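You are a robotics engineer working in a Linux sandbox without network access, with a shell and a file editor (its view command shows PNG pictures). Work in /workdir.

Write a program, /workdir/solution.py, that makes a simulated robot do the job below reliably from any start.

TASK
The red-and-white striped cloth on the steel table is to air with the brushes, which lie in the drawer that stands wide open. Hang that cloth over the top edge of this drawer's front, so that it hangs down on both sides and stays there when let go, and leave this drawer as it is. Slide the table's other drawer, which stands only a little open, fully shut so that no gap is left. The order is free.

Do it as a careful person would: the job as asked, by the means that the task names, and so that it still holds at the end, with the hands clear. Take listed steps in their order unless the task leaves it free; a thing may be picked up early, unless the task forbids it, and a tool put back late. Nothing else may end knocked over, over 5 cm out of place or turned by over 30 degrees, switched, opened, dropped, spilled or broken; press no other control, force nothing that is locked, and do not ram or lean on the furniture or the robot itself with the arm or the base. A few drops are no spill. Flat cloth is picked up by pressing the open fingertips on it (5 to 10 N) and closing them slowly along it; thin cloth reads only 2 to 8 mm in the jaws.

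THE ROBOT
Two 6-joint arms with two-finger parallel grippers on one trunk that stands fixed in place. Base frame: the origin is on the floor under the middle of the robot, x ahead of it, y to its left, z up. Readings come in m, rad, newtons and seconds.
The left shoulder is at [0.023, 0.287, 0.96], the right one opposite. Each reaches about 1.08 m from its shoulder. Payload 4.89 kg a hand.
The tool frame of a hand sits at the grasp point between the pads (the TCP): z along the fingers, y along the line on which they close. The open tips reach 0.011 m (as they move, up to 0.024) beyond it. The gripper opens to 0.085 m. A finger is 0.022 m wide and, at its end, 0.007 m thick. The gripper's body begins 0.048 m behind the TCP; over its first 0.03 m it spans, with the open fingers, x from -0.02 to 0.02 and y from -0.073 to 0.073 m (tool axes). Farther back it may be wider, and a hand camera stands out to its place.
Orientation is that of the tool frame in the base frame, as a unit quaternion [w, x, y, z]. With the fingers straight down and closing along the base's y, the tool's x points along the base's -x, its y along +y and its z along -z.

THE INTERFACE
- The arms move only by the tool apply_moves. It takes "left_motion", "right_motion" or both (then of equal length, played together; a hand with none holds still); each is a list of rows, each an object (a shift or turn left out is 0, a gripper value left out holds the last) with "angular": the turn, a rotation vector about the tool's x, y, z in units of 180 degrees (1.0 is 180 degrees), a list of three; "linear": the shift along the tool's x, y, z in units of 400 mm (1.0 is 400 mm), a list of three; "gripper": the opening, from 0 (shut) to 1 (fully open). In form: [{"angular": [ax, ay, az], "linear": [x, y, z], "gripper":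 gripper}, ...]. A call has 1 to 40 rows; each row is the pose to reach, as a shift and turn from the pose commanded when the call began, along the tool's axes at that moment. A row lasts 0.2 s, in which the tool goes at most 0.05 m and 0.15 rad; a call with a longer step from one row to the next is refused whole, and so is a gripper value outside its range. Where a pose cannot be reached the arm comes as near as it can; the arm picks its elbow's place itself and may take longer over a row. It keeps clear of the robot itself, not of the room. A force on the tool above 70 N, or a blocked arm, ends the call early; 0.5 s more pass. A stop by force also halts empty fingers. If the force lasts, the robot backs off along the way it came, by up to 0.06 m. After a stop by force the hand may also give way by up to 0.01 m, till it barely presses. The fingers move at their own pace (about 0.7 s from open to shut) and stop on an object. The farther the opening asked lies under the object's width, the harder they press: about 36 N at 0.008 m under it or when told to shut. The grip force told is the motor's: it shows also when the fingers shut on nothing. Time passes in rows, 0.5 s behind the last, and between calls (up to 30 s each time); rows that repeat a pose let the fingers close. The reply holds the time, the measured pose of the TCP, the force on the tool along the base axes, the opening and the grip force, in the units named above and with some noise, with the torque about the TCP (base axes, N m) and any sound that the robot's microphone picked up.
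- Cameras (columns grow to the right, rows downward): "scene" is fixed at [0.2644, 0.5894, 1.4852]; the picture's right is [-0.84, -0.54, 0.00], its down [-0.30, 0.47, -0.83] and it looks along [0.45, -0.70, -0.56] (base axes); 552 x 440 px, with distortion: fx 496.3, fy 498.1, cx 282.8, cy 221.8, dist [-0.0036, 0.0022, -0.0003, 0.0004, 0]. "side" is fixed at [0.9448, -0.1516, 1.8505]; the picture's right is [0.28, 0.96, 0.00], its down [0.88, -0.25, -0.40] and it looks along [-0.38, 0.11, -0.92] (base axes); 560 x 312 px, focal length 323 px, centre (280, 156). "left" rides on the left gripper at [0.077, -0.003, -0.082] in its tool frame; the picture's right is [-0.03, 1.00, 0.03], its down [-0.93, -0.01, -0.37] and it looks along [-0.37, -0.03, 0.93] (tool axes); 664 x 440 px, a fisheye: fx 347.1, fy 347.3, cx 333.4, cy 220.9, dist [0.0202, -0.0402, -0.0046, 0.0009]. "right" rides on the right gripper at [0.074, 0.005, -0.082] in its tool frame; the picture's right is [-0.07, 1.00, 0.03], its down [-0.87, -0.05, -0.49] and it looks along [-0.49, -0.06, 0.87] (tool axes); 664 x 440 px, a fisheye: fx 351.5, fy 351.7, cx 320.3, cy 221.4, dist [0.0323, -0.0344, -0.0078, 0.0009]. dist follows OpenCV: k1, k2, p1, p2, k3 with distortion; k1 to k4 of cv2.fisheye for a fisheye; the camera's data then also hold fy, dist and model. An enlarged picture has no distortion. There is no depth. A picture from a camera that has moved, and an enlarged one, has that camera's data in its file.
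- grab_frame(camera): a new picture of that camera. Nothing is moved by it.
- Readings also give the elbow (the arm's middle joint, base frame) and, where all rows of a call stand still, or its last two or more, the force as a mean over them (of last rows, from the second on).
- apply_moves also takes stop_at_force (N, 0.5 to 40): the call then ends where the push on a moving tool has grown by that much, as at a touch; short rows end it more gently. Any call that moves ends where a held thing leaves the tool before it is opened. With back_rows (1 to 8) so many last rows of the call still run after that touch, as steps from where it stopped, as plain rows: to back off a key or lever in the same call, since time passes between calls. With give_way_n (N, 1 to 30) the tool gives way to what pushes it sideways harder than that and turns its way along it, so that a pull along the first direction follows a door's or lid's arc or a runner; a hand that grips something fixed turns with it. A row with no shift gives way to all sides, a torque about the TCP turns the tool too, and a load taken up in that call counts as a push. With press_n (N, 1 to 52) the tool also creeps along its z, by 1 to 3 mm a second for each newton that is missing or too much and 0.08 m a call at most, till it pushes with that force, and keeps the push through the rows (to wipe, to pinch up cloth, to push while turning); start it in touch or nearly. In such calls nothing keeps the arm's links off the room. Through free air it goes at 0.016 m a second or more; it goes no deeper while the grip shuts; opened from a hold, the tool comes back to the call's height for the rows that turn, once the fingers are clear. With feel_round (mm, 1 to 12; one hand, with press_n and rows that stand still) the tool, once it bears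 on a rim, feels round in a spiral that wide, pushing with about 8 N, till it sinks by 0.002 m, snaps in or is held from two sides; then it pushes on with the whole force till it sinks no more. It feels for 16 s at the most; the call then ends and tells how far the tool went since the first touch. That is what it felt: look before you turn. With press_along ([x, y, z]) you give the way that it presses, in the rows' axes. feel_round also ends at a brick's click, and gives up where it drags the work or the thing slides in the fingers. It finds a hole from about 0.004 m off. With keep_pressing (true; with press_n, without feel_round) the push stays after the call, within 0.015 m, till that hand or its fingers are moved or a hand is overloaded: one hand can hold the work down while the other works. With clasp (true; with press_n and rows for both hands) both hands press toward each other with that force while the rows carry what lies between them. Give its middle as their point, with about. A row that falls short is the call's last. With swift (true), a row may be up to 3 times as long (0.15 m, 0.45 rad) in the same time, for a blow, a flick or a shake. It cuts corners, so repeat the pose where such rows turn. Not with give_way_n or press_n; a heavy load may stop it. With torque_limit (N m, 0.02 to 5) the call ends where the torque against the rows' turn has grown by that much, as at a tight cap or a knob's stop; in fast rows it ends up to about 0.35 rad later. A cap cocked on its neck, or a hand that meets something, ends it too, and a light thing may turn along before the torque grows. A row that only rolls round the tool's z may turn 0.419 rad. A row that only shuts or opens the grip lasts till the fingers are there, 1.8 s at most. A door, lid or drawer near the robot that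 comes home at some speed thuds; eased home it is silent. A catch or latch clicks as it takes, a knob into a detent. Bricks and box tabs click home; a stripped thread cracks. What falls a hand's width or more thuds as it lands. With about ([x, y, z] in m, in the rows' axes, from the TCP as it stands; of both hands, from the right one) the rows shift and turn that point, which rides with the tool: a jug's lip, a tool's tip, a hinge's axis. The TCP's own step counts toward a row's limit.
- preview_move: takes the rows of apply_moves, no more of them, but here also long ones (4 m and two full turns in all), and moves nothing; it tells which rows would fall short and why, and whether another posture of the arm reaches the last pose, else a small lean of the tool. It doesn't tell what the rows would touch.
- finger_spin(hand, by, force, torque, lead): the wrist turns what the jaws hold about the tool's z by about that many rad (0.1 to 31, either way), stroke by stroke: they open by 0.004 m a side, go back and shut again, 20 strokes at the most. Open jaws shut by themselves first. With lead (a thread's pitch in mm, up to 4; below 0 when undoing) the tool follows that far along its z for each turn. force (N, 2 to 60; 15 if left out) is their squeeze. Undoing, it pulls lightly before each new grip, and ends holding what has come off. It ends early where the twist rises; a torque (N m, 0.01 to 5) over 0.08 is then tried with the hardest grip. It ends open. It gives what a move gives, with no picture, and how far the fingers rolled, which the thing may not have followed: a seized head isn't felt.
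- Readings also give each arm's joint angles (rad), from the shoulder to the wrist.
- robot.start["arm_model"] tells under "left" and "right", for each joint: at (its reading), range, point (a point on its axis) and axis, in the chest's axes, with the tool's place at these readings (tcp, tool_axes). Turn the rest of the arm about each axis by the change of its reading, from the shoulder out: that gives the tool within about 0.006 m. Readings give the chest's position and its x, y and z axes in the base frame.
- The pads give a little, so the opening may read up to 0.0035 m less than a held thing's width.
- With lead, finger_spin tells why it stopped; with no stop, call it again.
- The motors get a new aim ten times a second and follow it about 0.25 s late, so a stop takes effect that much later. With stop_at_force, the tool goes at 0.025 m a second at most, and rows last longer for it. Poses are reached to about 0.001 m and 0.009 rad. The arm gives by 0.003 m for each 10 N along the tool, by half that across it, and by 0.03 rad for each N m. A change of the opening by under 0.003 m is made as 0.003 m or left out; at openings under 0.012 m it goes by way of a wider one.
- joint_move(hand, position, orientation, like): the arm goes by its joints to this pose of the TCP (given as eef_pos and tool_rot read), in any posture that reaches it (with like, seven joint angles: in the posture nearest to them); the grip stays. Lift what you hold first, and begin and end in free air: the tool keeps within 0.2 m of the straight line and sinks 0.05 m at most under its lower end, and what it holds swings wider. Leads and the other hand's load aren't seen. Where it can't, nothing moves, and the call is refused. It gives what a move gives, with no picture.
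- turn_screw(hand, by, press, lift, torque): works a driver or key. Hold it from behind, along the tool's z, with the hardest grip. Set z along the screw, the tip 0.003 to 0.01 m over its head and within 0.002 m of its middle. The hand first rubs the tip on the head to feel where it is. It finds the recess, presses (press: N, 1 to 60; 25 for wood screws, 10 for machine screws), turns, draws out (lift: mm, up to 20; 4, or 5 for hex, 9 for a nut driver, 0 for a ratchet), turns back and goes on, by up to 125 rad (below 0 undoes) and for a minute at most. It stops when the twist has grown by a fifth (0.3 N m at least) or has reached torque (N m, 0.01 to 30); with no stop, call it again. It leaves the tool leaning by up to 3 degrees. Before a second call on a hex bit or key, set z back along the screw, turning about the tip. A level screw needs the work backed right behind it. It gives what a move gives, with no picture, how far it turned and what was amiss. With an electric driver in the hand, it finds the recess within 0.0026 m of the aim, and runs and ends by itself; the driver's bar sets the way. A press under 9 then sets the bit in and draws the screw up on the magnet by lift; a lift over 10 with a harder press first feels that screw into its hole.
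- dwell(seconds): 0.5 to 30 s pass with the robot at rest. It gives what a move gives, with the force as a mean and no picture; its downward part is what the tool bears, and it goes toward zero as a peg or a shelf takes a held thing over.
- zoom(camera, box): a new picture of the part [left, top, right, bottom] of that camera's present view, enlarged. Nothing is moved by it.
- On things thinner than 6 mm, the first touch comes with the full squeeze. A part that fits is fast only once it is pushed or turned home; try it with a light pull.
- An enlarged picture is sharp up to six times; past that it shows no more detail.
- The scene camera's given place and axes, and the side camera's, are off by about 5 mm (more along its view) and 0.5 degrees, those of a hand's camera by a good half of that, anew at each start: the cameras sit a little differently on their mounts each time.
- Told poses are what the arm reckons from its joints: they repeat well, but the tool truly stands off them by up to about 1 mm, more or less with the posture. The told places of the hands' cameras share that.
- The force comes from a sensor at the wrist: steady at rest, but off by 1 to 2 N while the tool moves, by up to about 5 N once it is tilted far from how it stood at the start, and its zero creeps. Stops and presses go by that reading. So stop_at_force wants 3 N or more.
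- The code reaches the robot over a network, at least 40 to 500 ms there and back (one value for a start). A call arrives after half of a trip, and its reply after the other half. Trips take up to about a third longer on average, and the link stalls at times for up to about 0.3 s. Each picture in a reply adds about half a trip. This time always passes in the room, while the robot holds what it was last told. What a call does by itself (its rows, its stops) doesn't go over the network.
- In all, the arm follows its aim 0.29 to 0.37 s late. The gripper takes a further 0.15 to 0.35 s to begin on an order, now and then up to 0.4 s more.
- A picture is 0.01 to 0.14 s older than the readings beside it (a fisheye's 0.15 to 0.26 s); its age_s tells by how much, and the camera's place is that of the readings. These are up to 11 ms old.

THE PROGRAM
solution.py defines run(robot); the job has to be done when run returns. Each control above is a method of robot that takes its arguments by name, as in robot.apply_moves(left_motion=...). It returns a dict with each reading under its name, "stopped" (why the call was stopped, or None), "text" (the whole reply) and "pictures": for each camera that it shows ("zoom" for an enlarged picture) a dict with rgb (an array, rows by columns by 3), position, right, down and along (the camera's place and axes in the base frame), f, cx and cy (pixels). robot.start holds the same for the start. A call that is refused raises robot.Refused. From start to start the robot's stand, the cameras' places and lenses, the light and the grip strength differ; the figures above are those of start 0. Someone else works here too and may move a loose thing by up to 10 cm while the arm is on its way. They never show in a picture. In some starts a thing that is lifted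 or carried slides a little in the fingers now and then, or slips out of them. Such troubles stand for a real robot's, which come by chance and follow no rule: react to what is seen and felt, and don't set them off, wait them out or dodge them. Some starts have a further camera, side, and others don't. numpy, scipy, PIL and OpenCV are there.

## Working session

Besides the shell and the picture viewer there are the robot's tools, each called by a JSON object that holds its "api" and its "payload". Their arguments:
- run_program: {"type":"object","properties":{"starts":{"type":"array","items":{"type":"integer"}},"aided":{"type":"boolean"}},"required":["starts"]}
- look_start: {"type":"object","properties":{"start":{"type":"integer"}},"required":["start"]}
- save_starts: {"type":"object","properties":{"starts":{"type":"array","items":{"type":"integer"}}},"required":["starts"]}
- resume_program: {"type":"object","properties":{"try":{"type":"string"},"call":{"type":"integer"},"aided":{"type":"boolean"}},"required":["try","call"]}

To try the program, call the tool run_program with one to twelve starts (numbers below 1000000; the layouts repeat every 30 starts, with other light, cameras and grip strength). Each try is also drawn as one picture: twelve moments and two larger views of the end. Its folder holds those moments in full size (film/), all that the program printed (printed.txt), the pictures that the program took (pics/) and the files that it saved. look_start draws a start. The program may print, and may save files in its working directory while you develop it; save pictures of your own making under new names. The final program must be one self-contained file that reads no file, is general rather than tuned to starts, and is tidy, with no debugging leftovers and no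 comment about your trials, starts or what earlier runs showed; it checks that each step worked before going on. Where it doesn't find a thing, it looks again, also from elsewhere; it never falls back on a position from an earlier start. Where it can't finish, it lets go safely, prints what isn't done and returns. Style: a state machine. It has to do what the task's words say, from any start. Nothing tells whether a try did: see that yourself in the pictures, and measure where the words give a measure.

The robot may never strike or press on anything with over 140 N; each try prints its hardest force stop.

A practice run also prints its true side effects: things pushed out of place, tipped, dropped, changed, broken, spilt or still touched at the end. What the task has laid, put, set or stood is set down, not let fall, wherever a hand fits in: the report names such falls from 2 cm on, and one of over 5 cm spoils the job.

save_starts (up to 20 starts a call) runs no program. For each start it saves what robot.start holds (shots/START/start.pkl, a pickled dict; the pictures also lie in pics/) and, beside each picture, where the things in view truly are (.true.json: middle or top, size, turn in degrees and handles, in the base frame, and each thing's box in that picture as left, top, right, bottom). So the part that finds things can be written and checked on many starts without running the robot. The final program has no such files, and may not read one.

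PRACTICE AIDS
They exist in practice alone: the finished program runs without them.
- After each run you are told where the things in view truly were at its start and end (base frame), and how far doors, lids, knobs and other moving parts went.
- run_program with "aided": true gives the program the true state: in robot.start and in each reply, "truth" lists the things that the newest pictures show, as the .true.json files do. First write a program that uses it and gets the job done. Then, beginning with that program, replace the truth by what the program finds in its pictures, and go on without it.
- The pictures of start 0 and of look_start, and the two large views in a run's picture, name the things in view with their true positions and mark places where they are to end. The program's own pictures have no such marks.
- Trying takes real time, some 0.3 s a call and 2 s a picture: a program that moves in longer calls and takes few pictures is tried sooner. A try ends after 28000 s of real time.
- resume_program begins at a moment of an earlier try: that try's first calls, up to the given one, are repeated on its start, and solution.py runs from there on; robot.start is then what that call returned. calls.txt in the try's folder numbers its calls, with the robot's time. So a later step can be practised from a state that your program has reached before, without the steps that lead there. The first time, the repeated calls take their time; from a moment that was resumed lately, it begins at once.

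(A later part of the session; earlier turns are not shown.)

```bash
cd /workdir && mkdir -p dev && cat > dev/summ.py <<'E'
import pickle,json,glob,sys,numpy as np
def truth(s):
    T={}
    for f in glob.glob(f'/workdir/shots/{s}/pics/*.true.json'):
        for t in json.load(open(f))['things']: T[t['name']]=t
    return T
if __name__=='__main__':
  for s in sorted(int(x.split('/')[-1]) for x in glob.glob('/workdir/shots/*')):
    d=pickle.load(open(f'/workdir/shots/{s}/start.pkl','rb'))
    T=truth(s)
    print(s,list(d['pictures']),d['left_eef_pos'],d['right_eef_pos'],d['left_tool_rot'],d['chest position'],'scene',d['pictures']['scene']['position'])
    for n,t in T.items():
        print('    ',n,{k:v for k,v in t.items() if k not in('name','box','own_corners','moves')})
E
python3 dev/summ.py
```

```text
0 ['scene', 'right', 'left', 'side'] [0.5409, 0.1463, 1.14] [0.5333, -0.3751, 1.1921] [0.0, 0.0, 1.0, -0.001] [-0.0002, 0.0001, 0.9601] scene [0.2644 0.5894 1.4852]
     towel drawer {'centre': [0.873, -0.381, 0.754], 'handles': [[0.685, -0.378, 0.789]], 'axis': [-1.0, 0.02, 0.0], 'now': 0.1, 'shut_open': [0.0, 0.336]}
     glass cloth {'centre': [0.982, 0.12, 0.902], 'corners': [[1.116, 0.166, 0.902], [0.856, 0.198, 0.902], [0.848, 0.067, 0.902], [1.106, 0.037, 0.902]], 'top_z': 0.909, 'lies_open': 0.56}
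     scrubbing brush {'centre': [0.667, 0.186, 0.754], 'size': [0.163, 0.063, 0.084], 'yaw': -91.0, 'tilt': 0, 'foot_top_z': [0.712, 0.796], 'handles': [[0.667, 0.195, 0.787]]}
     brush drawer {'centre': [0.698, 0.122, 0.754], 'handles': [[0.51, 0.125, 0.789]], 'axis': [-1.0, 0.02, 0.0], 'now': 0.2832, 'shut_open': [0.0, 0.336]}
1 ['scene', 'right', 'left', 'side'] [0.6319, 0.3021, 1.0956] [0.5147, -0.2213, 1.1788] [0.0, 0.001, 1.0, 0.0] [-0.0003, -0.0, 0.9599] scene [ 0.9001 -0.4736  1.7114]
     towel drawer {'centre': [0.912, -0.273, 0.75], 'handles': [[0.724, -0.289, 0.785]], 'axis': [-1.0, -0.09, 0.0], 'now': 0.1, 'shut_open': [0.0, 0.336]}
     glass cloth {'centre': [0.958, 0.467, 0.898], 'corners': [[1.099, 0.416, 0.898], [1.077, 0.544, 0.898], [0.817, 0.512, 0.898], [0.84, 0.383, 0.898]], 'top_z': 0.905, 'lies_open': 0.56}
     scrubbing brush {'centre': [0.593, 0.277, 0.75], 'size': [0.163, 0.063, 0.084], 'yaw': -90.0, 'tilt': 0, 'foot_top_z': [0.708, 0.792], 'handles': [[0.593, 0.287, 0.783]]}
     brush drawer {'centre': [0.639, 0.206, 0.75], 'handles': [[0.452, 0.189, 0.785]], 'axis': [-1.0, -0.09, 0.0], 'now': 0.33, 'shut_open': [0.0, 0.336]}
     bottle brush {'centre': [0.76, 0.216, 0.74], 'size': [0.328, 0.058, 0.065], 'yaw': -88.0, 'tilt': 0, 'foot_top_z': [0.708, 0.772], 'handles': [[0.759, 0.329, 0.72]]}
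2 ['scene', 'right', 'left', 'side'] [0.5437, 0.1357, 1.1122] [0.5193, -0.3126, 1.1317] [0.001, -0.001, 1.0, -0.002] [-0.0001, -0.0, 0.96] scene [0.9721 0.3369 1.738 ]
     towel drawer {'centre': [0.854, -0.349, 0.748], 'handles': [[0.666, -0.335, 0.783]], 'axis': [-1.0, 0.08, 0.0], 'now': 0.1, 'shut_open': [0.0, 0.336]}
     glass cloth {'centre': [0.993, 0.144, 0.897], 'corners': [[1.129, 0.182, 0.896], [0.871, 0.23, 0.896], [0.855, 0.099, 0.896], [1.111, 0.054, 0.896]], 'top_z': 0.904, 'lies_open': 0.56}
     brush drawer {'centre': [0.663, 0.167, 0.748], 'handles': [[0.475, 0.181, 0.783]], 'axis': [-1.0, 0.08, 0.0], 'now': 0.33, 'shut_open': [0.0, 0.336]}
     scrubbing brush {'centre': [0.635, 0.227, 0.748], 'size': [0.163, 0.063, 0.084], 'yaw': -70.0, 'tilt': 0, 'foot_top_z': [0.706, 0.79], 'handles': [[0.632, 0.236, 0.781]]}
3 ['scene', 'right', 'left', 'side'] [0.5407, 0.1478, 1.1453] [0.5148, -0.4284, 1.1517] [0.0, 0.0, 1.0, 0.0] [0.0, 0.0002, 0.9599] scene [ 0.7685 -0.6675  1.7273]
     towel drawer {'centre': [0.778, -0.395, 0.749], 'handles': [[0.591, -0.378, 0.784]], 'axis': [-1.0, 0.09, 0.0], 'now': 0.1, 'shut_open': [0.0, 0.336]}
     glass cloth {'centre': [0.923, 0.097, 0.898], 'corners': [[1.06, 0.133, 0.897], [0.802, 0.184, 0.897], [0.785, 0.054, 0.897], [1.04, 0.005, 0.897]], 'top_z': 0.905, 'lies_open': 0.56}
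     brush drawer {'centre': [0.593, 0.123, 0.749], 'handles': [[0.405, 0.14, 0.784]], 'axis': [-1.0, 0.09, 0.0], 'now': 0.33, 'shut_open': [0.0, 0.336]}
     scrubbing brush {'centre': [0.572, 0.198, 0.749], 'size': [0.163, 0.063, 0.084], 'yaw': -53.0, 'tilt': 0, 'foot_top_z': [0.707, 0.791], 'handles': [[0.566, 0.206, 0.782]]}
4 ['scene', 'right', 'left', 'side'] [0.5892, 0.2289, 1.1149] [0.5267, -0.1907, 1.1225] [0.0, 0.0, 1.0, 0.0] [-0.0001, 0.0001, 0.96] scene [ 0.1499 -0.803   1.8736]
     towel drawer {'centre': [0.872, -0.232, 0.752], 'handles': [[0.685, -0.246, 0.788]], 'axis': [-1.0, -0.07, 0.0], 'now': 0.1, 'shut_open': [0.0, 0.336]}
     glass cloth {'centre': [0.936, 0.276, 0.901], 'corners': [[1.066, 0.334, 0.9], [0.803, 0.343, 0.9], [0.807, 0.212, 0.9], [1.067, 0.205, 0.9]], 'top_z': 0.908, 'lies_open': 0.56}
     brush drawer {'centre': [0.607, 0.25, 0.752], 'handles': [[0.419, 0.236, 0.788]], 'axis': [-1.0, -0.07, 0.0], 'now': 0.33, 'shut_open': [0.0, 0.336]}
     scrubbing brush {'centre': [0.584, 0.308, 0.752], 'size': [0.163, 0.063, 0.084], 'yaw': -120.0, 'tilt': 0, 'foot_top_z': [0.71, 0.794], 'handles': [[0.589, 0.317, 0.785]]}
     bottle brush {'centre': [0.734, 0.259, 0.743], 'size': [0.328, 0.058, 0.065], 'yaw': -86.0, 'tilt': 0, 'foot_top_z': [0.71, 0.775], 'handles': [[0.729, 0.371, 0.723]]}
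5 ['scene', 'right', 'left', 'side'] [0.4712, 0.0519, 1.1367] [0.5139, -0.3377, 1.1454] [0.0, 0.0, 1.0, 0.0] [-0.0001, -0.0, 0.9599] scene [ 0.2192 -0.7974  1.5267]
     towel drawer {'centre': [0.834, -0.442, 0.752], 'handles': [[0.647, -0.425, 0.787]], 'axis': [-1.0, 0.09, 0.0], 'now': 0.1, 'shut_open': [0.0, 0.336]}
     glass cloth {'centre': [0.979, 0.05, 0.9], 'corners': [[1.116, 0.086, 0.9], [0.859, 0.137, 0.9], [0.841, 0.007, 0.9], [1.097, -0.042, 0.9]], 'top_z': 0.907, 'lies_open': 0.56}
     brush drawer {'centre': [0.657, 0.076, 0.752], 'handles': [[0.47, 0.093, 0.787]], 'axis': [-1.0, 0.09, 0.0], 'now': 0.322, 'shut_open': [0.0, 0.336]}
     scrubbing brush {'centre': [0.631, 0.142, 0.752], 'size': [0.163, 0.063, 0.084], 'yaw': -95.0, 'tilt': 0, 'foot_top_z': [0.71, 0.794], 'handles': [[0.632, 0.152, 0.785]]}
6 ['scene', 'right', 'left', 'side'] [0.5433, 0.1378, 1.1215] [0.5784, -0.3872, 1.1029] [0.0, 0.0, 1.0, 0.0] [0.0001, 0.0, 0.9599] scene [ 0.7833 -0.8998  1.4469]
     towel drawer {'centre': [0.865, -0.351, 0.751], 'handles': [[0.676, -0.349, 0.787]], 'axis': [-1.0, 0.01, 0.0], 'now': 0.1, 'shut_open': [0.0, 0.336]}
     glass cloth {'centre': [0.97, 0.151, 0.9], 'corners': [[1.104, 0.198, 0.899], [0.843, 0.228, 0.899], [0.836, 0.097, 0.899], [1.095, 0.069, 0.899]], 'top_z': 0.907, 'lies_open': 0.56}
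     brush drawer {'centre': [0.639, 0.151, 0.751], 'handles': [[0.451, 0.153, 0.787]], 'axis': [-1.0, 0.01, 0.0], 'now': 0.33, 'shut_open': [0.0, 0.336]}
     scrubbing brush {'centre': [0.613, 0.219, 0.751], 'size': [0.163, 0.063, 0.084], 'yaw': -39.0, 'tilt': 0, 'foot_top_z': [0.709, 0.793], 'handles': [[0.605, 0.225, 0.784]]}
     tea towel {'centre': [0.976, -0.373, 0.899], 'corners': [[1.127, -0.519, 0.899], [1.114, -0.214, 0.899], [0.806, -0.217, 0.899], [0.82, -0.522, 0.899]], 'top_z': 0.903, 'lies_open': 1.0}
     bottle brush {'centre': [0.758, 0.152, 0.742], 'size': [0.328, 0.058, 0.065], 'yaw': -95.0, 'tilt': 0, 'foot_top_z': [0.709, 0.774], 'handles': [[0.771, 0.263, 0.722]]}
7 ['scene', 'right', 'left', 'side'] [0.5376, 0.2801, 1.0796] [0.5589, -0.2944, 1.1561] [0.0, 0.0, 1.0, 0.0] [-0.0, 0.0002, 0.96] scene [-0.1424  0.9087  2.1807]
     towel drawer {'centre': [0.893, -0.231, 0.747], 'handles': [[0.706, -0.244, 0.782]], 'axis': [-1.0, -0.07, 0.0], 'now': 0.1, 'shut_open': [0.0, 0.336]}
     glass cloth {'centre': [0.961, 0.277, 0.896], 'corners': [[1.091, 0.334, 0.895], [0.829, 0.344, 0.895], [0.831, 0.213, 0.895], [1.091, 0.204, 0.895]], 'top_z': 0.903, 'lies_open': 0.56}
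     scrubbing brush {'centre': [0.599, 0.301, 0.747], 'size': [0.163, 0.063, 0.084], 'yaw': -112.0, 'tilt': 0, 'foot_top_z': [0.705, 0.789], 'handles': [[0.603, 0.31, 0.78]]}
     brush drawer {'centre': [0.631, 0.253, 0.747], 'handles': [[0.443, 0.24, 0.782]], 'axis': [-1.0, -0.07, 0.0], 'now': 0.33, 'shut_open': [0.0, 0.336]}
     bottle brush {'centre': [0.753, 0.257, 0.737], 'size': [0.328, 0.058, 0.065], 'yaw': -96.0, 'tilt': 0, 'foot_top_z': [0.705, 0.77], 'handles': [[0.767, 0.368, 0.718]]}
8 ['scene', 'right', 'left', 'side'] [0.5205, 0.2067, 1.1362] [0.529, -0.1861, 1.1266] [0.0, 0.001, 1.0, 0.0] [0.0002, 0.0002, 0.9601] scene [ 0.8444 -0.8518  1.8983]
     towel drawer {'centre': [0.838, -0.23, 0.761], 'handles': [[0.651, -0.25, 0.796]], 'axis': [-0.99, -0.11, 0.0], 'now': 0.1, 'shut_open': [0.0, 0.336]}
     glass cloth {'centre': [0.884, 0.281, 0.909], 'corners': [[1.012, 0.343, 0.908], [0.749, 0.343, 0.908], [0.758, 0.212, 0.908], [1.018, 0.214, 0.908]], 'top_z': 0.916, 'lies_open': 0.56}
     brush drawer {'centre': [0.556, 0.243, 0.761], 'handles': [[0.369, 0.222, 0.796]], 'axis': [-0.99, -0.11, 0.0], 'now': 0.33, 'shut_open': [0.0, 0.336]}
     scrubbing brush {'centre': [0.509, 0.296, 0.761], 'size': [0.163, 0.063, 0.084], 'yaw': -67.0, 'tilt': 0, 'foot_top_z': [0.719, 0.803], 'handles': [[0.506, 0.305, 0.794]]}
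     bottle brush {'centre': [0.675, 0.254, 0.751], 'size': [0.328, 0.058, 0.065], 'yaw': -93.0, 'tilt': 0, 'foot_top_z': [0.719, 0.783], 'handles': [[0.685, 0.366, 0.731]]}
9 ['scene', 'right', 'left', 'side'] [0.5363, 0.1619, 1.1357] [0.5757, -0.3137, 1.16] [-0.001, 0.001, 1.0, 0.0] [0.0001, -0.0, 0.96] scene [ 0.1288 -0.7677  1.4497]
     towel drawer {'centre': [0.815, -0.388, 0.743], 'handles': [[0.627, -0.372, 0.778]], 'axis': [-1.0, 0.09, 0.0], 'now': 0.1, 'shut_open': [0.0, 0.336]}
     glass cloth {'centre': [0.958, 0.104, 0.892], 'corners': [[1.095, 0.141, 0.891], [0.838, 0.191, 0.891], [0.82, 0.061, 0.891], [1.076, 0.013, 0.891]], 'top_z': 0.899, 'lies_open': 0.56}
     brush drawer {'centre': [0.628, 0.13, 0.743], 'handles': [[0.441, 0.146, 0.778]], 'axis': [-1.0, 0.09, 0.0], 'now': 0.33, 'shut_open': [0.0, 0.336]}
     scrubbing brush {'centre': [0.596, 0.2, 0.743], 'size': [0.163, 0.063, 0.084], 'yaw': -129.0, 'tilt': 0, 'foot_top_z': [0.701, 0.785], 'handles': [[0.602, 0.208, 0.776]]}
10 ['scene', 'right', 'left', 'side'] [0.5405, 0.1479, 1.1716] [0.6106, -0.4489, 1.129] [0.0, -0.001, 1.0, 0.0] [0.0001, 0.0001, 0.9601] scene [ 0.1479 -0.5065  1.7317]
     towel drawer {'centre': [0.868, -0.37, 0.761], 'handles': [[0.68, -0.37, 0.796]], 'axis': [-1.0, 0.0, 0.0], 'now': 0.1, 'shut_open': [0.0, 0.336]}
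     glass cloth {'centre': [0.969, 0.133, 0.909], 'corners': [[1.102, 0.181, 0.909], [0.841, 0.209, 0.909], [0.835, 0.078, 0.909], [1.094, 0.052, 0.909]], 'top_z': 0.916, 'lies_open': 0.56}
     scrubbing brush {'centre': [0.596, 0.193, 0.761], 'size': [0.163, 0.063, 0.084], 'yaw': -82.0, 'tilt': 0, 'foot_top_z': [0.719, 0.803], 'handles': [[0.595, 0.202, 0.794]]}
     brush drawer {'centre': [0.638, 0.13, 0.761], 'handles': [[0.45, 0.13, 0.796]], 'axis': [-1.0, 0.0, 0.0], 'now': 0.33, 'shut_open': [0.0, 0.336]}
     tea towel {'centre': [0.979, -0.391, 0.909], 'corners': [[1.133, -0.536, 0.909], [1.116, -0.231, 0.909], [0.808, -0.236, 0.909], [0.825, -0.541, 0.909]], 'top_z': 0.913, 'lies_open': 1.0}
11 ['scene', 'right', 'left', 'side'] [0.5382, 0.1572, 1.1216] [0.5973, -0.359, 1.1121] [0.0, 0.0, 1.0, 0.0] [0.0001, 0.0, 0.9599] scene [0.1988 0.5894 1.419 ]
     towel drawer {'centre': [0.849, -0.402, 0.745], 'handles': [[0.661, -0.391, 0.78]], 'axis': [-1.0, 0.06, 0.0], 'now': 0.1, 'shut_open': [0.0, 0.336]}
     glass cloth {'centre': [0.979, 0.094, 0.893], 'corners': [[1.116, 0.134, 0.893], [0.857, 0.177, 0.893], [0.843, 0.047, 0.893], [1.1, 0.005, 0.893]], 'top_z': 0.9, 'lies_open': 0.56}
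     scrubbing brush {'centre': [0.61, 0.172, 0.745], 'size': [0.163, 0.063, 0.084], 'yaw': -68.0, 'tilt': 0, 'foot_top_z': [0.703, 0.787], 'handles': [[0.607, 0.181, 0.778]]}
     brush drawer {'centre': [0.649, 0.111, 0.745], 'handles': [[0.461, 0.122, 0.78]], 'axis': [-1.0, 0.06, 0.0], 'now': 0.33, 'shut_open': [0.0, 0.336]}
     tea towel {'centre': [0.959, -0.431, 0.893], 'corners': [[1.103, -0.584, 0.893], [1.104, -0.279, 0.893], [0.797, -0.265, 0.893], [0.795, -0.571, 0.893]], 'top_z': 0.897, 'lies_open': 1.0}
12 ['scene', 'right', 'left', 'side'] [0.5696, 0.2182, 1.1029] [0.5261, -0.3794, 1.1422] [0.0, 0.0, 1.0, 0.0] [0.0001, -0.0002, 0.96] scene [ 0.3506 -0.8534  1.448 ]
     towel drawer {'centre': [0.849, -0.356, 0.744], 'handles': [[0.661, -0.341, 0.78]], 'axis': [-1.0, 0.08, 0.0], 'now': 0.1, 'shut_open': [0.0, 0.336]}
     glass cloth {'centre': [0.987, 0.138, 0.893], 'corners': [[1.124, 0.176, 0.892], [0.866, 0.223, 0.892], [0.85, 0.093, 0.892], [1.106, 0.048, 0.892]], 'top_z': 0.9, 'lies_open': 0.56}
     scrubbing brush {'centre': [0.623, 0.232, 0.744], 'size': [0.163, 0.063, 0.084], 'yaw': -90.0, 'tilt': 0, 'foot_top_z': [0.702, 0.786], 'handles': [[0.623, 0.241, 0.777]]}
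     brush drawer {'centre': [0.657, 0.16, 0.744], 'handles': [[0.469, 0.175, 0.78]], 'axis': [-1.0, 0.08, 0.0], 'now': 0.33, 'shut_open': [0.0, 0.336]}
     bottle brush {'centre': [0.779, 0.151, 0.735], 'size': [0.328, 0.058, 0.065], 'yaw': -93.0, 'tilt': 0, 'foot_top_z': [0.702, 0.767], 'handles': [[0.788, 0.263, 0.715]]}
13 ['scene', 'right', 'left', 'side'] [0.5483, 0.1167, 1.1044] [0.5381, -0.3368, 1.1001] [0.0, 0.0, 1.0, 0.0] [-0.0001, 0.0, 0.96] scene [0.7637 0.5854 1.5991]
     towel drawer {'centre': [0.819, -0.369, 0.753], 'handles': [[0.631, -0.356, 0.788]], 'axis': [-1.0, 0.07, 0.0], 'now': 0.1, 'shut_open': [0.0, 0.336]}
     glass cloth {'centre': [0.953, 0.126, 0.902], 'corners': [[1.09, 0.165, 0.901], [0.831, 0.211, 0.901], [0.816, 0.08, 0.901], [1.073, 0.037, 0.901]], 'top_z': 0.909, 'lies_open': 0.56}
     brush drawer {'centre': [0.633, 0.145, 0.753], 'handles': [[0.445, 0.158, 0.788]], 'axis': [-1.0, 0.07, 0.0], 'now': 0.3201, 'shut_open': [0.0, 0.336]}
     scrubbing brush {'centre': [0.605, 0.211, 0.753], 'size': [0.163, 0.063, 0.084], 'yaw': -94.0, 'tilt': 0, 'foot_top_z': [0.711, 0.795], 'handles': [[0.606, 0.22, 0.786]]}
     bottle brush {'centre': [0.761, 0.136, 0.743], 'size': [0.328, 0.058, 0.065], 'yaw': -94.0, 'tilt': 0, 'foot_top_z': [0.711, 0.776], 'handles': [[0.771, 0.248, 0.724]]}
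     tea towel {'centre': [0.928, -0.398, 0.901], 'corners': [[1.071, -0.552, 0.901], [1.075, -0.247, 0.901], [0.768, -0.231, 0.901], [0.763, -0.537, 0.901]], 'top_z': 0.905, 'lies_open': 1.0}
14 ['scene', 'right', 'left', 'side'] [0.5456, 0.1291, 1.1201] [0.6336, -0.4298, 1.0986] [0.0, 0.0, 1.0, 0.0] [-0.0001, 0.0002, 0.9599] scene [ 0.8653 -0.6706  1.6974]
     towel drawer {'centre': [0.835, -0.321, 0.745], 'handles': [[0.647, -0.324, 0.781]], 'axis': [-1.0, -0.01, 0.0], 'now': 0.1, 'shut_open': [0.0, 0.336]}
     glass cloth {'centre': [0.929, 0.183, 0.894], 'corners': [[1.062, 0.233, 0.893], [0.801, 0.257, 0.893], [0.796, 0.126, 0.893], [1.056, 0.104, 0.893]], 'top_z': 0.901, 'lies_open': 0.56}
     brush drawer {'centre': [0.598, 0.176, 0.745], 'handles': [[0.41, 0.173, 0.781]], 'axis': [-1.0, -0.01, 0.0], 'now': 0.33, 'shut_open': [0.0, 0.336]}
     tea towel {'centre': [0.947, -0.341, 0.893], 'corners': [[1.102, -0.483, 0.893], [1.081, -0.179, 0.893], [0.773, -0.188, 0.893], [0.794, -0.493, 0.893]], 'top_z': 0.897, 'lies_open': 1.0}
     scrubbing brush {'centre': [0.58, 0.239, 0.745], 'size': [0.163, 0.063, 0.084], 'yaw': -120.0, 'tilt': 0, 'foot_top_z': [0.703, 0.787], 'handles': [[0.585, 0.247, 0.778]]}
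     bottle brush {'centre': [0.729, 0.182, 0.736], 'size': [0.328, 0.058, 0.065], 'yaw': -95.0, 'tilt': 0, 'foot_top_z': [0.703, 0.768], 'handles': [[0.742, 0.293, 0.716]]}
15 ['scene', 'right', 'left', 'side'] [0.5444, 0.2456, 1.1752] [0.5427, -0.2917, 1.0776] [0.0, 0.0, 1.0, 0.0] [-0.0, -0.0, 0.9602] scene [ 0.7333 -0.7376  1.5582]
     towel drawer {'centre': [0.908, -0.291, 0.745], 'handles': [[0.721, -0.306, 0.781]], 'axis': [-1.0, -0.08, 0.0], 'now': 0.1, 'shut_open': [0.0, 0.336]}
     glass cloth {'centre': [0.966, 0.219, 0.894], 'corners': [[1.095, 0.278, 0.893], [0.833, 0.284, 0.893], [0.838, 0.153, 0.893], [1.098, 0.149, 0.893]], 'top_z': 0.901, 'lies_open': 0.56}
     scrubbing brush {'centre': [0.638, 0.252, 0.745], 'size': [0.163, 0.063, 0.084], 'yaw': -85.0, 'tilt': 0, 'foot_top_z': [0.703, 0.787], 'handles': [[0.637, 0.261, 0.778]]}
16 ['scene', 'right', 'left', 'side'] [0.4613, 0.1097, 1.1683] [0.509, -0.3596, 1.0808] [-0.001, 0.0, 1.0, 0.0] [-0.0001, -0.0, 0.9601] scene [0.1601 0.5686 1.4803]
     towel drawer {'centre': [0.866, -0.339, 0.748], 'handles': [[0.677, -0.337, 0.783]], 'axis': [-1.0, 0.01, 0.0], 'now': 0.1, 'shut_open': [0.0, 0.336]}
     glass cloth {'centre': [0.97, 0.163, 0.896], 'corners': [[1.104, 0.21, 0.896], [0.843, 0.24, 0.896], [0.836, 0.109, 0.896], [1.095, 0.081, 0.896]], 'top_z': 0.903, 'lies_open': 0.56}
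17 ['scene', 'right', 'left', 'side'] [0.6154, 0.2525, 1.1391] [0.4986, -0.2557, 1.1325] [0.0, 0.0, 1.0, 0.0] [0.0001, 0.0001, 0.9598] scene [ 0.7968 -0.5786  1.6944]
     towel drawer {'centre': [0.873, -0.301, 0.746], 'handles': [[0.685, -0.297, 0.781]], 'axis': [-1.0, 0.02, 0.0], 'now': 0.1, 'shut_open': [0.0, 0.336]}
     glass cloth {'centre': [0.983, 0.2, 0.895], 'corners': [[1.117, 0.245, 0.894], [0.857, 0.278, 0.894], [0.848, 0.147, 0.894], [1.107, 0.116, 0.894]], 'top_z': 0.902, 'lies_open': 0.56}
     scrubbing brush {'centre': [0.636, 0.267, 0.746], 'size': [0.163, 0.063, 0.084], 'yaw': -91.0, 'tilt': 0, 'foot_top_z': [0.704, 0.788], 'handles': [[0.636, 0.276, 0.779]]}
     brush drawer {'centre': [0.667, 0.203, 0.746], 'handles': [[0.479, 0.207, 0.781]], 'axis': [-1.0, 0.02, 0.0], 'now': 0.3152, 'shut_open': [0.0, 0.336]}
18 ['scene', 'right', 'left', 'side'] [0.5236, 0.1991, 1.1828] [0.5451, -0.293, 1.1352] [0.0, 0.001, 1.0, 0.0] [0.0001, -0.0001, 0.96] scene [0.012  0.6694 1.9052]
     towel drawer {'centre': [0.831, -0.278, 0.75], 'handles': [[0.643, -0.291, 0.786]], 'axis': [-1.0, -0.07, 0.0], 'now': 0.1, 'shut_open': [0.0, 0.336]}
     glass cloth {'centre': [0.898, 0.23, 0.899], 'corners': [[1.028, 0.287, 0.898], [0.766, 0.298, 0.898], [0.768, 0.166, 0.898], [1.029, 0.158, 0.898]], 'top_z': 0.906, 'lies_open': 0.56}
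     brush drawer {'centre': [0.568, 0.206, 0.75], 'handles': [[0.38, 0.193, 0.786]], 'axis': [-1.0, -0.07, 0.0], 'now': 0.33, 'shut_open': [0.0, 0.336]}
     scrubbing brush {'centre': [0.527, 0.265, 0.75], 'size': [0.163, 0.063, 0.084], 'yaw': -66.0, 'tilt': 0, 'foot_top_z': [0.708, 0.792], 'handles': [[0.523, 0.274, 0.783]]}
19 ['scene', 'right', 'left', 'side'] [0.5248, 0.1973, 1.1641] [0.4927, -0.2679, 1.1571] [0.001, 0.0, 1.0, 0.0] [0.0, -0.0, 0.96] scene [0.2267 0.7019 1.4847]
     towel drawer {'centre': [0.852, -0.246, 0.751], 'handles': [[0.664, -0.258, 0.787]], 'axis': [-1.0, -0.07, 0.0], 'now': 0.1, 'shut_open': [0.0, 0.336]}
     glass cloth {'centre': [0.919, 0.262, 0.9], 'corners': [[1.049, 0.319, 0.899], [0.786, 0.33, 0.899], [0.789, 0.199, 0.899], [1.049, 0.19, 0.899]], 'top_z': 0.907, 'lies_open': 0.56}
     brush drawer {'centre': [0.589, 0.238, 0.751], 'handles': [[0.401, 0.225, 0.787]], 'axis': [-1.0, -0.07, 0.0], 'now': 0.33, 'shut_open': [0.0, 0.336]}
     scrubbing brush {'centre': [0.542, 0.291, 0.751], 'size': [0.163, 0.063, 0.084], 'yaw': -43.0, 'tilt': 0, 'foot_top_z': [0.709, 0.793], 'handles': [[0.536, 0.298, 0.784]]}
20 ['scene', 'right', 'left', 'side'] [0.5576, 0.0559, 1.0829] [0.5291, -0.3684, 1.1218] [0.0, 0.001, 1.0, 0.0] [0.0, -0.0, 0.96] scene [-0.1921 -0.6135  1.8711]
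     towel drawer {'centre': [0.832, -0.453, 0.751], 'handles': [[0.645, -0.433, 0.786]], 'axis': [-0.99, 0.11, 0.0], 'now': 0.1, 'shut_open': [0.0, 0.336]}
     glass cloth {'centre': [0.986, 0.036, 0.899], 'corners': [[1.123, 0.07, 0.898], [0.867, 0.126, 0.898], [0.847, -0.004, 0.898], [1.102, -0.057, 0.898]], 'top_z': 0.906, 'lies_open': 0.56}
     brush drawer {'centre': [0.657, 0.069, 0.751], 'handles': [[0.469, 0.089, 0.786]], 'axis': [-0.99, 0.11, 0.0], 'now': 0.33, 'shut_open': [0.0, 0.336]}
     scrubbing brush {'centre': [0.627, 0.123, 0.751], 'size': [0.163, 0.063, 0.084], 'yaw': -134.0, 'tilt': 0, 'foot_top_z': [0.709, 0.793], 'handles': [[0.634, 0.13, 0.784]]}
     bottle brush {'centre': [0.784, 0.059, 0.741], 'size': [0.328, 0.058, 0.065], 'yaw': -106.0, 'tilt': 0, 'foot_top_z': [0.709, 0.773], 'handles': [[0.818, 0.166, 0.721]]}
21 ['scene', 'right', 'left', 'side'] [0.5768, 0.2527, 1.089] [0.5429, -0.2908, 1.1671] [0.001, -0.001, 1.0, 0.001] [-0.0, 0.0002, 0.9602] scene [ 0.3818 -0.7892  1.4432]
     towel drawer {'centre': [0.895, -0.295, 0.747], 'handles': [[0.707, -0.307, 0.782]], 'axis': [-1.0, -0.07, 0.0], 'now': 0.1, 'shut_open': [0.0, 0.336]}
     glass cloth {'centre': [0.963, 0.214, 0.896], 'corners': [[1.093, 0.27, 0.895], [0.83, 0.281, 0.895], [0.833, 0.15, 0.895], [1.093, 0.141, 0.895]], 'top_z': 0.903, 'lies_open': 0.56}
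     scrubbing brush {'centre': [0.619, 0.252, 0.747], 'size': [0.163, 0.063, 0.084], 'yaw': -86.0, 'tilt': 0, 'foot_top_z': [0.705, 0.789], 'handles': [[0.618, 0.261, 0.78]]}
     brush drawer {'centre': [0.655, 0.191, 0.747], 'handles': [[0.467, 0.178, 0.782]], 'axis': [-1.0, -0.07, 0.0], 'now': 0.3078, 'shut_open': [0.0, 0.336]}
     bottle brush {'centre': [0.782, 0.199, 0.737], 'size': [0.328, 0.058, 0.065], 'yaw': -86.0, 'tilt': 0, 'foot_top_z': [0.705, 0.77], 'handles': [[0.778, 0.311, 0.718]]}
22 ['scene', 'right', 'left', 'side'] [0.5661, 0.2201, 1.105] [0.5279, -0.1878, 1.1353] [0.001, 0.0, 1.0, 0.0] [0.0, -0.0001, 0.9601] scene [ 0.7539 -0.778   1.452 ]
     towel drawer {'centre': [0.967, -0.097, 0.758], 'handles': [[0.822, -0.217, 0.793]], 'axis': [-0.77, -0.64, 0.0], 'now': 0.1, 'shut_open': [0.0, 0.336]}
     glass cloth {'centre': [0.583, 0.537, 0.907], 'corners': [[0.727, 0.575, 0.906], [0.637, 0.668, 0.906], [0.441, 0.494, 0.906], [0.534, 0.401, 0.906]], 'top_z': 0.914, 'lies_open': 0.56}
     bottle brush {'centre': [0.574, 0.219, 0.748], 'size': [0.328, 0.058, 0.065], 'yaw': -54.0, 'tilt': 0, 'foot_top_z': [0.716, 0.781], 'handles': [[0.51, 0.311, 0.729]]}
     brush drawer {'centre': [0.47, 0.14, 0.758], 'handles': [[0.325, 0.02, 0.793]], 'axis': [-0.77, -0.64, 0.0], 'now': 0.33, 'shut_open': [0.0, 0.336]}
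     scrubbing brush {'centre': [0.417, 0.162, 0.758], 'size': [0.163, 0.063, 0.084], 'yaw': -55.0, 'tilt': 0, 'foot_top_z': [0.716, 0.8], 'handles': [[0.412, 0.17, 0.791]]}
23 ['scene', 'right', 'left', 'side'] [0.5423, 0.1416, 1.0943] [0.6205, -0.3746, 1.1101] [0.0, 0.0, 1.0, 0.0] [-0.0001, 0.0001, 0.9599] scene [0.84   0.5331 1.6251]
     towel drawer {'centre': [0.821, -0.329, 0.748], 'handles': [[0.633, -0.333, 0.784]], 'axis': [-1.0, -0.02, 0.0], 'now': 0.1, 'shut_open': [0.0, 0.336]}
     glass cloth {'centre': [0.912, 0.175, 0.897], 'corners': [[1.044, 0.226, 0.896], [0.783, 0.249, 0.896], [0.779, 0.118, 0.896], [1.039, 0.097, 0.896]], 'top_z': 0.904, 'lies_open': 0.56}
     brush drawer {'centre': [0.581, 0.166, 0.748], 'handles': [[0.393, 0.162, 0.784]], 'axis': [-1.0, -0.02, 0.0], 'now': 0.33, 'shut_open': [0.0, 0.336]}
     scrubbing brush {'centre': [0.554, 0.235, 0.748], 'size': [0.163, 0.063, 0.084], 'yaw': -62.0, 'tilt': 0, 'foot_top_z': [0.706, 0.79], 'handles': [[0.55, 0.243, 0.781]]}
     tea towel {'centre': [0.933, -0.349, 0.896], 'corners': [[1.088, -0.49, 0.896], [1.066, -0.186, 0.896], [0.758, -0.197, 0.896], [0.781, -0.501, 0.896]], 'top_z': 0.9, 'lies_open': 1.0}
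     bottle brush {'centre': [0.703, 0.167, 0.739], 'size': [0.328, 0.058, 0.065], 'yaw': -83.0, 'tilt': 0, 'foot_top_z': [0.706, 0.771], 'handles': [[0.692, 0.279, 0.719]]}
24 ['scene', 'right', 'left', 'side'] [0.5391, 0.1555, 1.166] [0.4898, -0.2721, 1.1496] [0.001, 0.0, 1.0, 0.0] [0.0002, -0.0, 0.96] scene [ 0.244  -0.7418  1.5332]
     towel drawer {'centre': [0.848, -0.359, 0.753], 'handles': [[0.661, -0.343, 0.788]], 'axis': [-1.0, 0.08, 0.0], 'now': 0.1, 'shut_open': [0.0, 0.336]}
     glass cloth {'centre': [0.99, 0.134, 0.902], 'corners': [[1.127, 0.17, 0.901], [0.87, 0.22, 0.901], [0.853, 0.09, 0.901], [1.109, 0.043, 0.901]], 'top_z': 0.909, 'lies_open': 0.56}
     brush drawer {'centre': [0.661, 0.158, 0.753], 'handles': [[0.473, 0.174, 0.788]], 'axis': [-1.0, 0.08, 0.0], 'now': 0.33, 'shut_open': [0.0, 0.336]}
     scrubbing brush {'centre': [0.643, 0.224, 0.753], 'size': [0.163, 0.063, 0.084], 'yaw': -143.0, 'tilt': 0, 'foot_top_z': [0.711, 0.795], 'handles': [[0.651, 0.229, 0.786]]}
25 ['scene', 'right', 'left', 'side'] [0.5248, 0.1986, 1.1081] [0.4877, -0.2757, 1.0993] [0.001, 0.001, 1.0, 0.0] [0.0001, 0.0002, 0.96] scene [-0.2256 -0.8087  2.2075]
     towel drawer {'centre': [0.912, -0.297, 0.752], 'handles': [[0.724, -0.312, 0.788]], 'axis': [-1.0, -0.08, 0.0], 'now': 0.1, 'shut_open': [0.0, 0.336]}
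     glass cloth {'centre': [0.971, 0.212, 0.901], 'corners': [[1.1, 0.271, 0.9], [0.838, 0.278, 0.9], [0.842, 0.147, 0.9], [1.103, 0.142, 0.9]], 'top_z': 0.908, 'lies_open': 0.56}
     scrubbing brush {'centre': [0.6, 0.237, 0.752], 'size': [0.163, 0.063, 0.084], 'yaw': -68.0, 'tilt': 0, 'foot_top_z': [0.71, 0.794], 'handles': [[0.597, 0.246, 0.785]]}
     brush drawer {'centre': [0.642, 0.183, 0.752], 'handles': [[0.454, 0.167, 0.788]], 'axis': [-1.0, -0.08, 0.0], 'now': 0.33, 'shut_open': [0.0, 0.336]}
26 ['scene', 'right', 'left', 'side'] [0.4607, 0.1135, 1.196] [0.5768, -0.3825, 1.1721] [0.0, 0.0, 1.0, 0.0] [0.0001, -0.0, 0.96] scene [-0.1539 -0.6449  1.8777]
     towel drawer {'centre': [0.839, -0.42, 0.755], 'handles': [[0.652, -0.401, 0.791]], 'axis': [-1.0, 0.1, 0.0], 'now': 0.1, 'shut_open': [0.0, 0.336]}
     glass cloth {'centre': [0.989, 0.07, 0.904], 'corners': [[1.127, 0.105, 0.903], [0.87, 0.158, 0.903], [0.851, 0.029, 0.903], [1.106, -0.023, 0.903]], 'top_z': 0.911, 'lies_open': 0.56}
27 ['scene', 'right', 'left', 'side'] [0.5854, 0.2002, 1.0886] [0.5451, -0.3201, 1.1051] [0.0, 0.001, 1.0, 0.001] [0.0001, 0.0001, 0.96] scene [0.263  0.4182 1.6864]
     towel drawer {'centre': [0.863, -0.349, 0.748], 'handles': [[0.675, -0.338, 0.783]], 'axis': [-1.0, 0.06, 0.0], 'now': 0.1, 'shut_open': [0.0, 0.336]}
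     glass cloth {'centre': [0.991, 0.148, 0.896], 'corners': [[1.127, 0.188, 0.896], [0.868, 0.231, 0.896], [0.855, 0.1, 0.896], [1.112, 0.06, 0.896]], 'top_z': 0.903, 'lies_open': 0.56}
     brush drawer {'centre': [0.661, 0.163, 0.748], 'handles': [[0.473, 0.174, 0.783]], 'axis': [-1.0, 0.06, 0.0], 'now': 0.33, 'shut_open': [0.0, 0.336]}
     scrubbing brush {'centre': [0.634, 0.234, 0.748], 'size': [0.163, 0.063, 0.084], 'yaw': -58.0, 'tilt': 0, 'foot_top_z': [0.706, 0.79], 'handles': [[0.629, 0.242, 0.781]]}
     bottle brush {'centre': [0.786, 0.164, 0.738], 'size': [0.328, 0.058, 0.065], 'yaw': -94.0, 'tilt': 0, 'foot_top_z': [0.706, 0.77], 'handles': [[0.796, 0.276, 0.718]]}
28 ['scene', 'right', 'left', 'side'] [0.5076, 0.2384, 1.1336] [0.6038, -0.3015, 1.1432] [0.0, -0.001, 1.0, 0.0] [0.0001, 0.0, 0.96] scene [ 0.9902 -0.7311  1.4211]
     towel drawer {'centre': [1.03, -0.086, 0.75], 'handles': [[0.891, -0.213, 0.785]], 'axis': [-0.74, -0.67, 0.0], 'now': 0.1, 'shut_open': [0.0, 0.336]}
     glass cloth {'centre': [0.617, 0.529, 0.898], 'corners': [[0.759, 0.574, 0.897], [0.665, 0.662, 0.897], [0.477, 0.479, 0.897], [0.574, 0.391, 0.897]], 'top_z': 0.905, 'lies_open': 0.56}
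     scrubbing brush {'centre': [0.471, 0.166, 0.75], 'size': [0.163, 0.063, 0.084], 'yaw': -48.0, 'tilt': 0, 'foot_top_z': [0.708, 0.792], 'handles': [[0.464, 0.173, 0.783]]}
     brush drawer {'centre': [0.537, 0.141, 0.75], 'handles': [[0.398, 0.014, 0.785]], 'axis': [-0.74, -0.67, 0.0], 'now': 0.3105, 'shut_open': [0.0, 0.336]}
     bottle brush {'centre': [0.631, 0.227, 0.74], 'size': [0.328, 0.058, 0.065], 'yaw': -48.0, 'tilt': 0, 'foot_top_z': [0.708, 0.772], 'handles': [[0.558, 0.312, 0.72]]}
29 ['scene', 'right', 'left', 'side'] [0.5466, 0.1238, 1.1495] [0.506, -0.2415, 1.188] [0.0, 0.0, 1.0, 0.0] [0.0002, -0.0002, 0.9601] scene [ 0.2721 -0.7632  1.5182]
     towel drawer {'centre': [0.818, -0.328, 0.75], 'handles': [[0.63, -0.322, 0.785]], 'axis': [-1.0, 0.03, 0.0], 'now': 0.1, 'shut_open': [0.0, 0.336]}
     glass cloth {'centre': [0.934, 0.171, 0.898], 'corners': [[1.069, 0.215, 0.898], [0.809, 0.251, 0.898], [0.799, 0.121, 0.898], [1.057, 0.087, 0.898]], 'top_z': 0.905, 'lies_open': 0.56}
     brush drawer {'centre': [0.603, 0.179, 0.75], 'handles': [[0.415, 0.184, 0.785]], 'axis': [-1.0, 0.03, 0.0], 'now': 0.33, 'shut_open': [0.0, 0.336]}
     scrubbing brush {'centre': [0.564, 0.248, 0.75], 'size': [0.163, 0.063, 0.084], 'yaw': -79.0, 'tilt': 0, 'foot_top_z': [0.708, 0.792], 'handles': [[0.562, 0.258, 0.783]]}
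```

```bash
cd /workdir && cat > dev/sheet.py <<'E'
import pickle,sys,numpy as np,cv2
def sheet(ims,cols,W=500,H=360,labels=None):
    rows=(len(ims)+cols-1)//cols
    S=np.zeros((rows*H,cols*W,3),np.uint8)
    for i,im in enumerate(ims):
        s=min(W/im.shape[1],H/im.shape[0])
        r=cv2.resize(im,None,fx=s,fy=s,interpolation=cv2.INTER_AREA)[:H,:W].copy()
        if labels: cv2.putText(r,str(labels[i]),(5,20),0,0.7,(255,255,0),2)
        S[i//cols*H:i//cols*H+r.shape[0],i%cols*W:i%cols*W+r.shape[1]]=r
    return S
if __name__=='__main__':
    D={s:pickle.load(open(f'/workdir/shots/{s}/start.pkl','rb')) for s in range(30)}
    for cam in ['scene','side','left','right']:
        for k in range(2):
            ss=list(range(k*15,k*15+15))
            S=sheet([D[s]['pictures'][cam]['rgb'] for s in ss],4,labels=ss)
            cv2.imwrite(f'/workdir/pics/sheet_{cam}{k}.png',S[...,::-1])
    for s in D: print(s,[(c,p['rgb'].shape[:2],p['f'],p.get('model')) for c,p in D[s]['pictures'].items()])
E
python3 dev/sheet.py
```

```text
0 [('scene', (440, 552), 496.3, 'radial'), ('right', (440, 664), 351.5, 'fisheye'), ('left', (440, 664), 347.1, 'fisheye'), ('side', (312, 560), 323.1, None)]
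1 [('scene', (440, 552), 447.9, 'radial'), ('right', (440, 664), 350.2, 'fisheye'), ('left', (440, 664), 347.3, 'fisheye'), ('side', (312, 560), 226.2, None)]
2 [('scene', (440, 552), 444.8, 'radial'), ('right', (440, 664), 340.6, 'fisheye'), ('left', (440, 664), 334.2, 'fisheye'), ('side', (312, 560), 308.0, None)]
3 [('scene', (440, 552), 479.7, 'radial'), ('right', (440, 664), 328.0, 'fisheye'), ('left', (440, 664), 305.4, 'fisheye'), ('side', (312, 560), 289.5, None)]
4 [('scene', (440, 552), 621.9, 'radial'), ('right', (440, 664), 315.8, 'fisheye'), ('left', (440, 664), 327.5, 'fisheye'), ('side', (312, 560), 418.8, None)]
5 [('scene', (440, 552), 577.8, 'radial'), ('right', (440, 664), 347.2, 'fisheye'), ('left', (440, 664), 334.3, 'fisheye'), ('side', (312, 560), 307.5, None)]
6 [('scene', (440, 552), 534.9, 'radial'), ('right', (440, 664), 357.5, 'fisheye'), ('left', (440, 664), 359.1, 'fisheye'), ('side', (312, 560), 276.3, None)]
7 [('scene', (440, 552), 609.7, 'radial'), ('right', (440, 664), 353.6, 'fisheye'), ('left', (440, 664), 330.2, 'fisheye'), ('side', (312, 560), 196.8, None)]
8 [('scene', (440, 552), 615.8, 'radial'), ('right', (440, 664), 338.9, 'fisheye'), ('left', (440, 664), 340.6, 'fisheye'), ('side', (312, 560), 326.2, None)]
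9 [('scene', (440, 552), 541.6, 'radial'), ('right', (440, 664), 345.8, 'fisheye'), ('left', (440, 664), 346.6, 'fisheye'), ('side', (312, 560), 269.1, None)]
10 [('scene', (440, 552), 511.0, 'radial'), ('right', (440, 664), 323.8, 'fisheye'), ('left', (440, 664), 357.7, 'fisheye'), ('side', (312, 560), 270.8, None)]
11 [('scene', (440, 552), 557.4, 'radial'), ('right', (440, 664), 315.9, 'fisheye'), ('left', (440, 664), 337.6, 'fisheye'), ('side', (312, 560), 284.4, None)]
12 [('scene', (440, 552), 540.6, 'radial'), ('right', (440, 664), 343.1, 'fisheye'), ('left', (440, 664), 323.5, 'fisheye'), ('side', (312, 560), 286.5, None)]
13 [('scene', (440, 552), 393.4, 'radial'), ('right', (440, 664), 331.6, 'fisheye'), ('left', (440, 664), 351.7, 'fisheye'), ('side', (312, 560), 328.2, None)]
14 [('scene', (440, 552), 520.9, 'radial'), ('right', (440, 664), 336.3, 'fisheye'), ('left', (440, 664), 316.3, 'fisheye'), ('side', (312, 560), 273.6, None)]
15 [('scene', (440, 552), 485.3, 'radial'), ('right', (440, 664), 343.3, 'fisheye'), ('left', (440, 664), 354.8, 'fisheye'), ('side', (312, 560), 273.0, None)]
16 [('scene', (440, 552), 565.1, 'radial'), ('right', (440, 664), 345.9, 'fisheye'), ('left', (440, 664), 330.2, 'fisheye'), ('side', (312, 560), 310.1, None)]
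17 [('scene', (440, 552), 500.6, 'radial'), ('right', (440, 664), 332.9, 'fisheye'), ('left', (440, 664), 329.4, 'fisheye'), ('side', (312, 560), 277.9, None)]
18 [('scene', (440, 552), 609.7, 'radial'), ('right', (440, 664), 345.6, 'fisheye'), ('left', (440, 664), 325.8, 'fisheye'), ('side', (312, 560), 229.9, None)]
19 [('scene', (440, 552), 446.2, 'radial'), ('right', (440, 664), 341.8, 'fisheye'), ('left', (440, 664), 334.4, 'fisheye'), ('side', (312, 560), 428.6, None)]
20 [('scene', (440, 552), 597.7, 'radial'), ('right', (440, 664), 320.2, 'fisheye'), ('left', (440, 664), 334.6, 'fisheye'), ('side', (312, 560), 305.7, None)]
21 [('scene', (440, 552), 538.8, 'radial'), ('right', (440, 664), 344.6, 'fisheye'), ('left', (440, 664), 320.8, 'fisheye'), ('side', (312, 560), 259.8, None)]
22 [('scene', (440, 552), 525.3, 'radial'), ('right', (440, 664), 313.0, 'fisheye'), ('left', (440, 664), 348.7, 'fisheye'), ('side', (312, 560), 269.0, None)]
23 [('scene', (440, 552), 556.3, 'radial'), ('right', (440, 664), 340.3, 'fisheye'), ('left', (440, 664), 352.4, 'fisheye'), ('side', (312, 560), 279.6, None)]
24 [('scene', (440, 552), 562.8, 'radial'), ('right', (440, 664), 334.5, 'fisheye'), ('left', (440, 664), 332.5, 'fisheye'), ('side', (312, 560), 278.3, None)]
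25 [('scene', (440, 552), 609.7, 'radial'), ('right', (440, 664), 340.3, 'fisheye'), ('left', (440, 664), 334.1, 'fisheye'), ('side', (312, 560), 262.4, None)]
26 [('scene', (440, 552), 597.7, 'radial'), ('right', (440, 664), 327.5, 'fisheye'), ('left', (440, 664), 351.1, 'fisheye'), ('side', (312, 560), 321.7, None)]
27 [('scene', (440, 552), 494.6, 'radial'), ('right', (440, 664), 341.2, 'fisheye'), ('left', (440, 664), 329.3, 'fisheye'), ('side', (312, 560), 281.0, None)]
28 [('scene', (440, 552), 502.9, 'radial'), ('right', (440, 664), 327.3, 'fisheye'), ('left', (440, 664), 338.5, 'fisheye'), ('side', (312, 560), 286.0, None)]
29 [('scene', (440, 552), 547.7, 'radial'), ('right', (440, 664), 312.4, 'fisheye'), ('left', (440, 664), 355.8, 'fisheye'), ('side', (312, 560), 356.0, None)]
```

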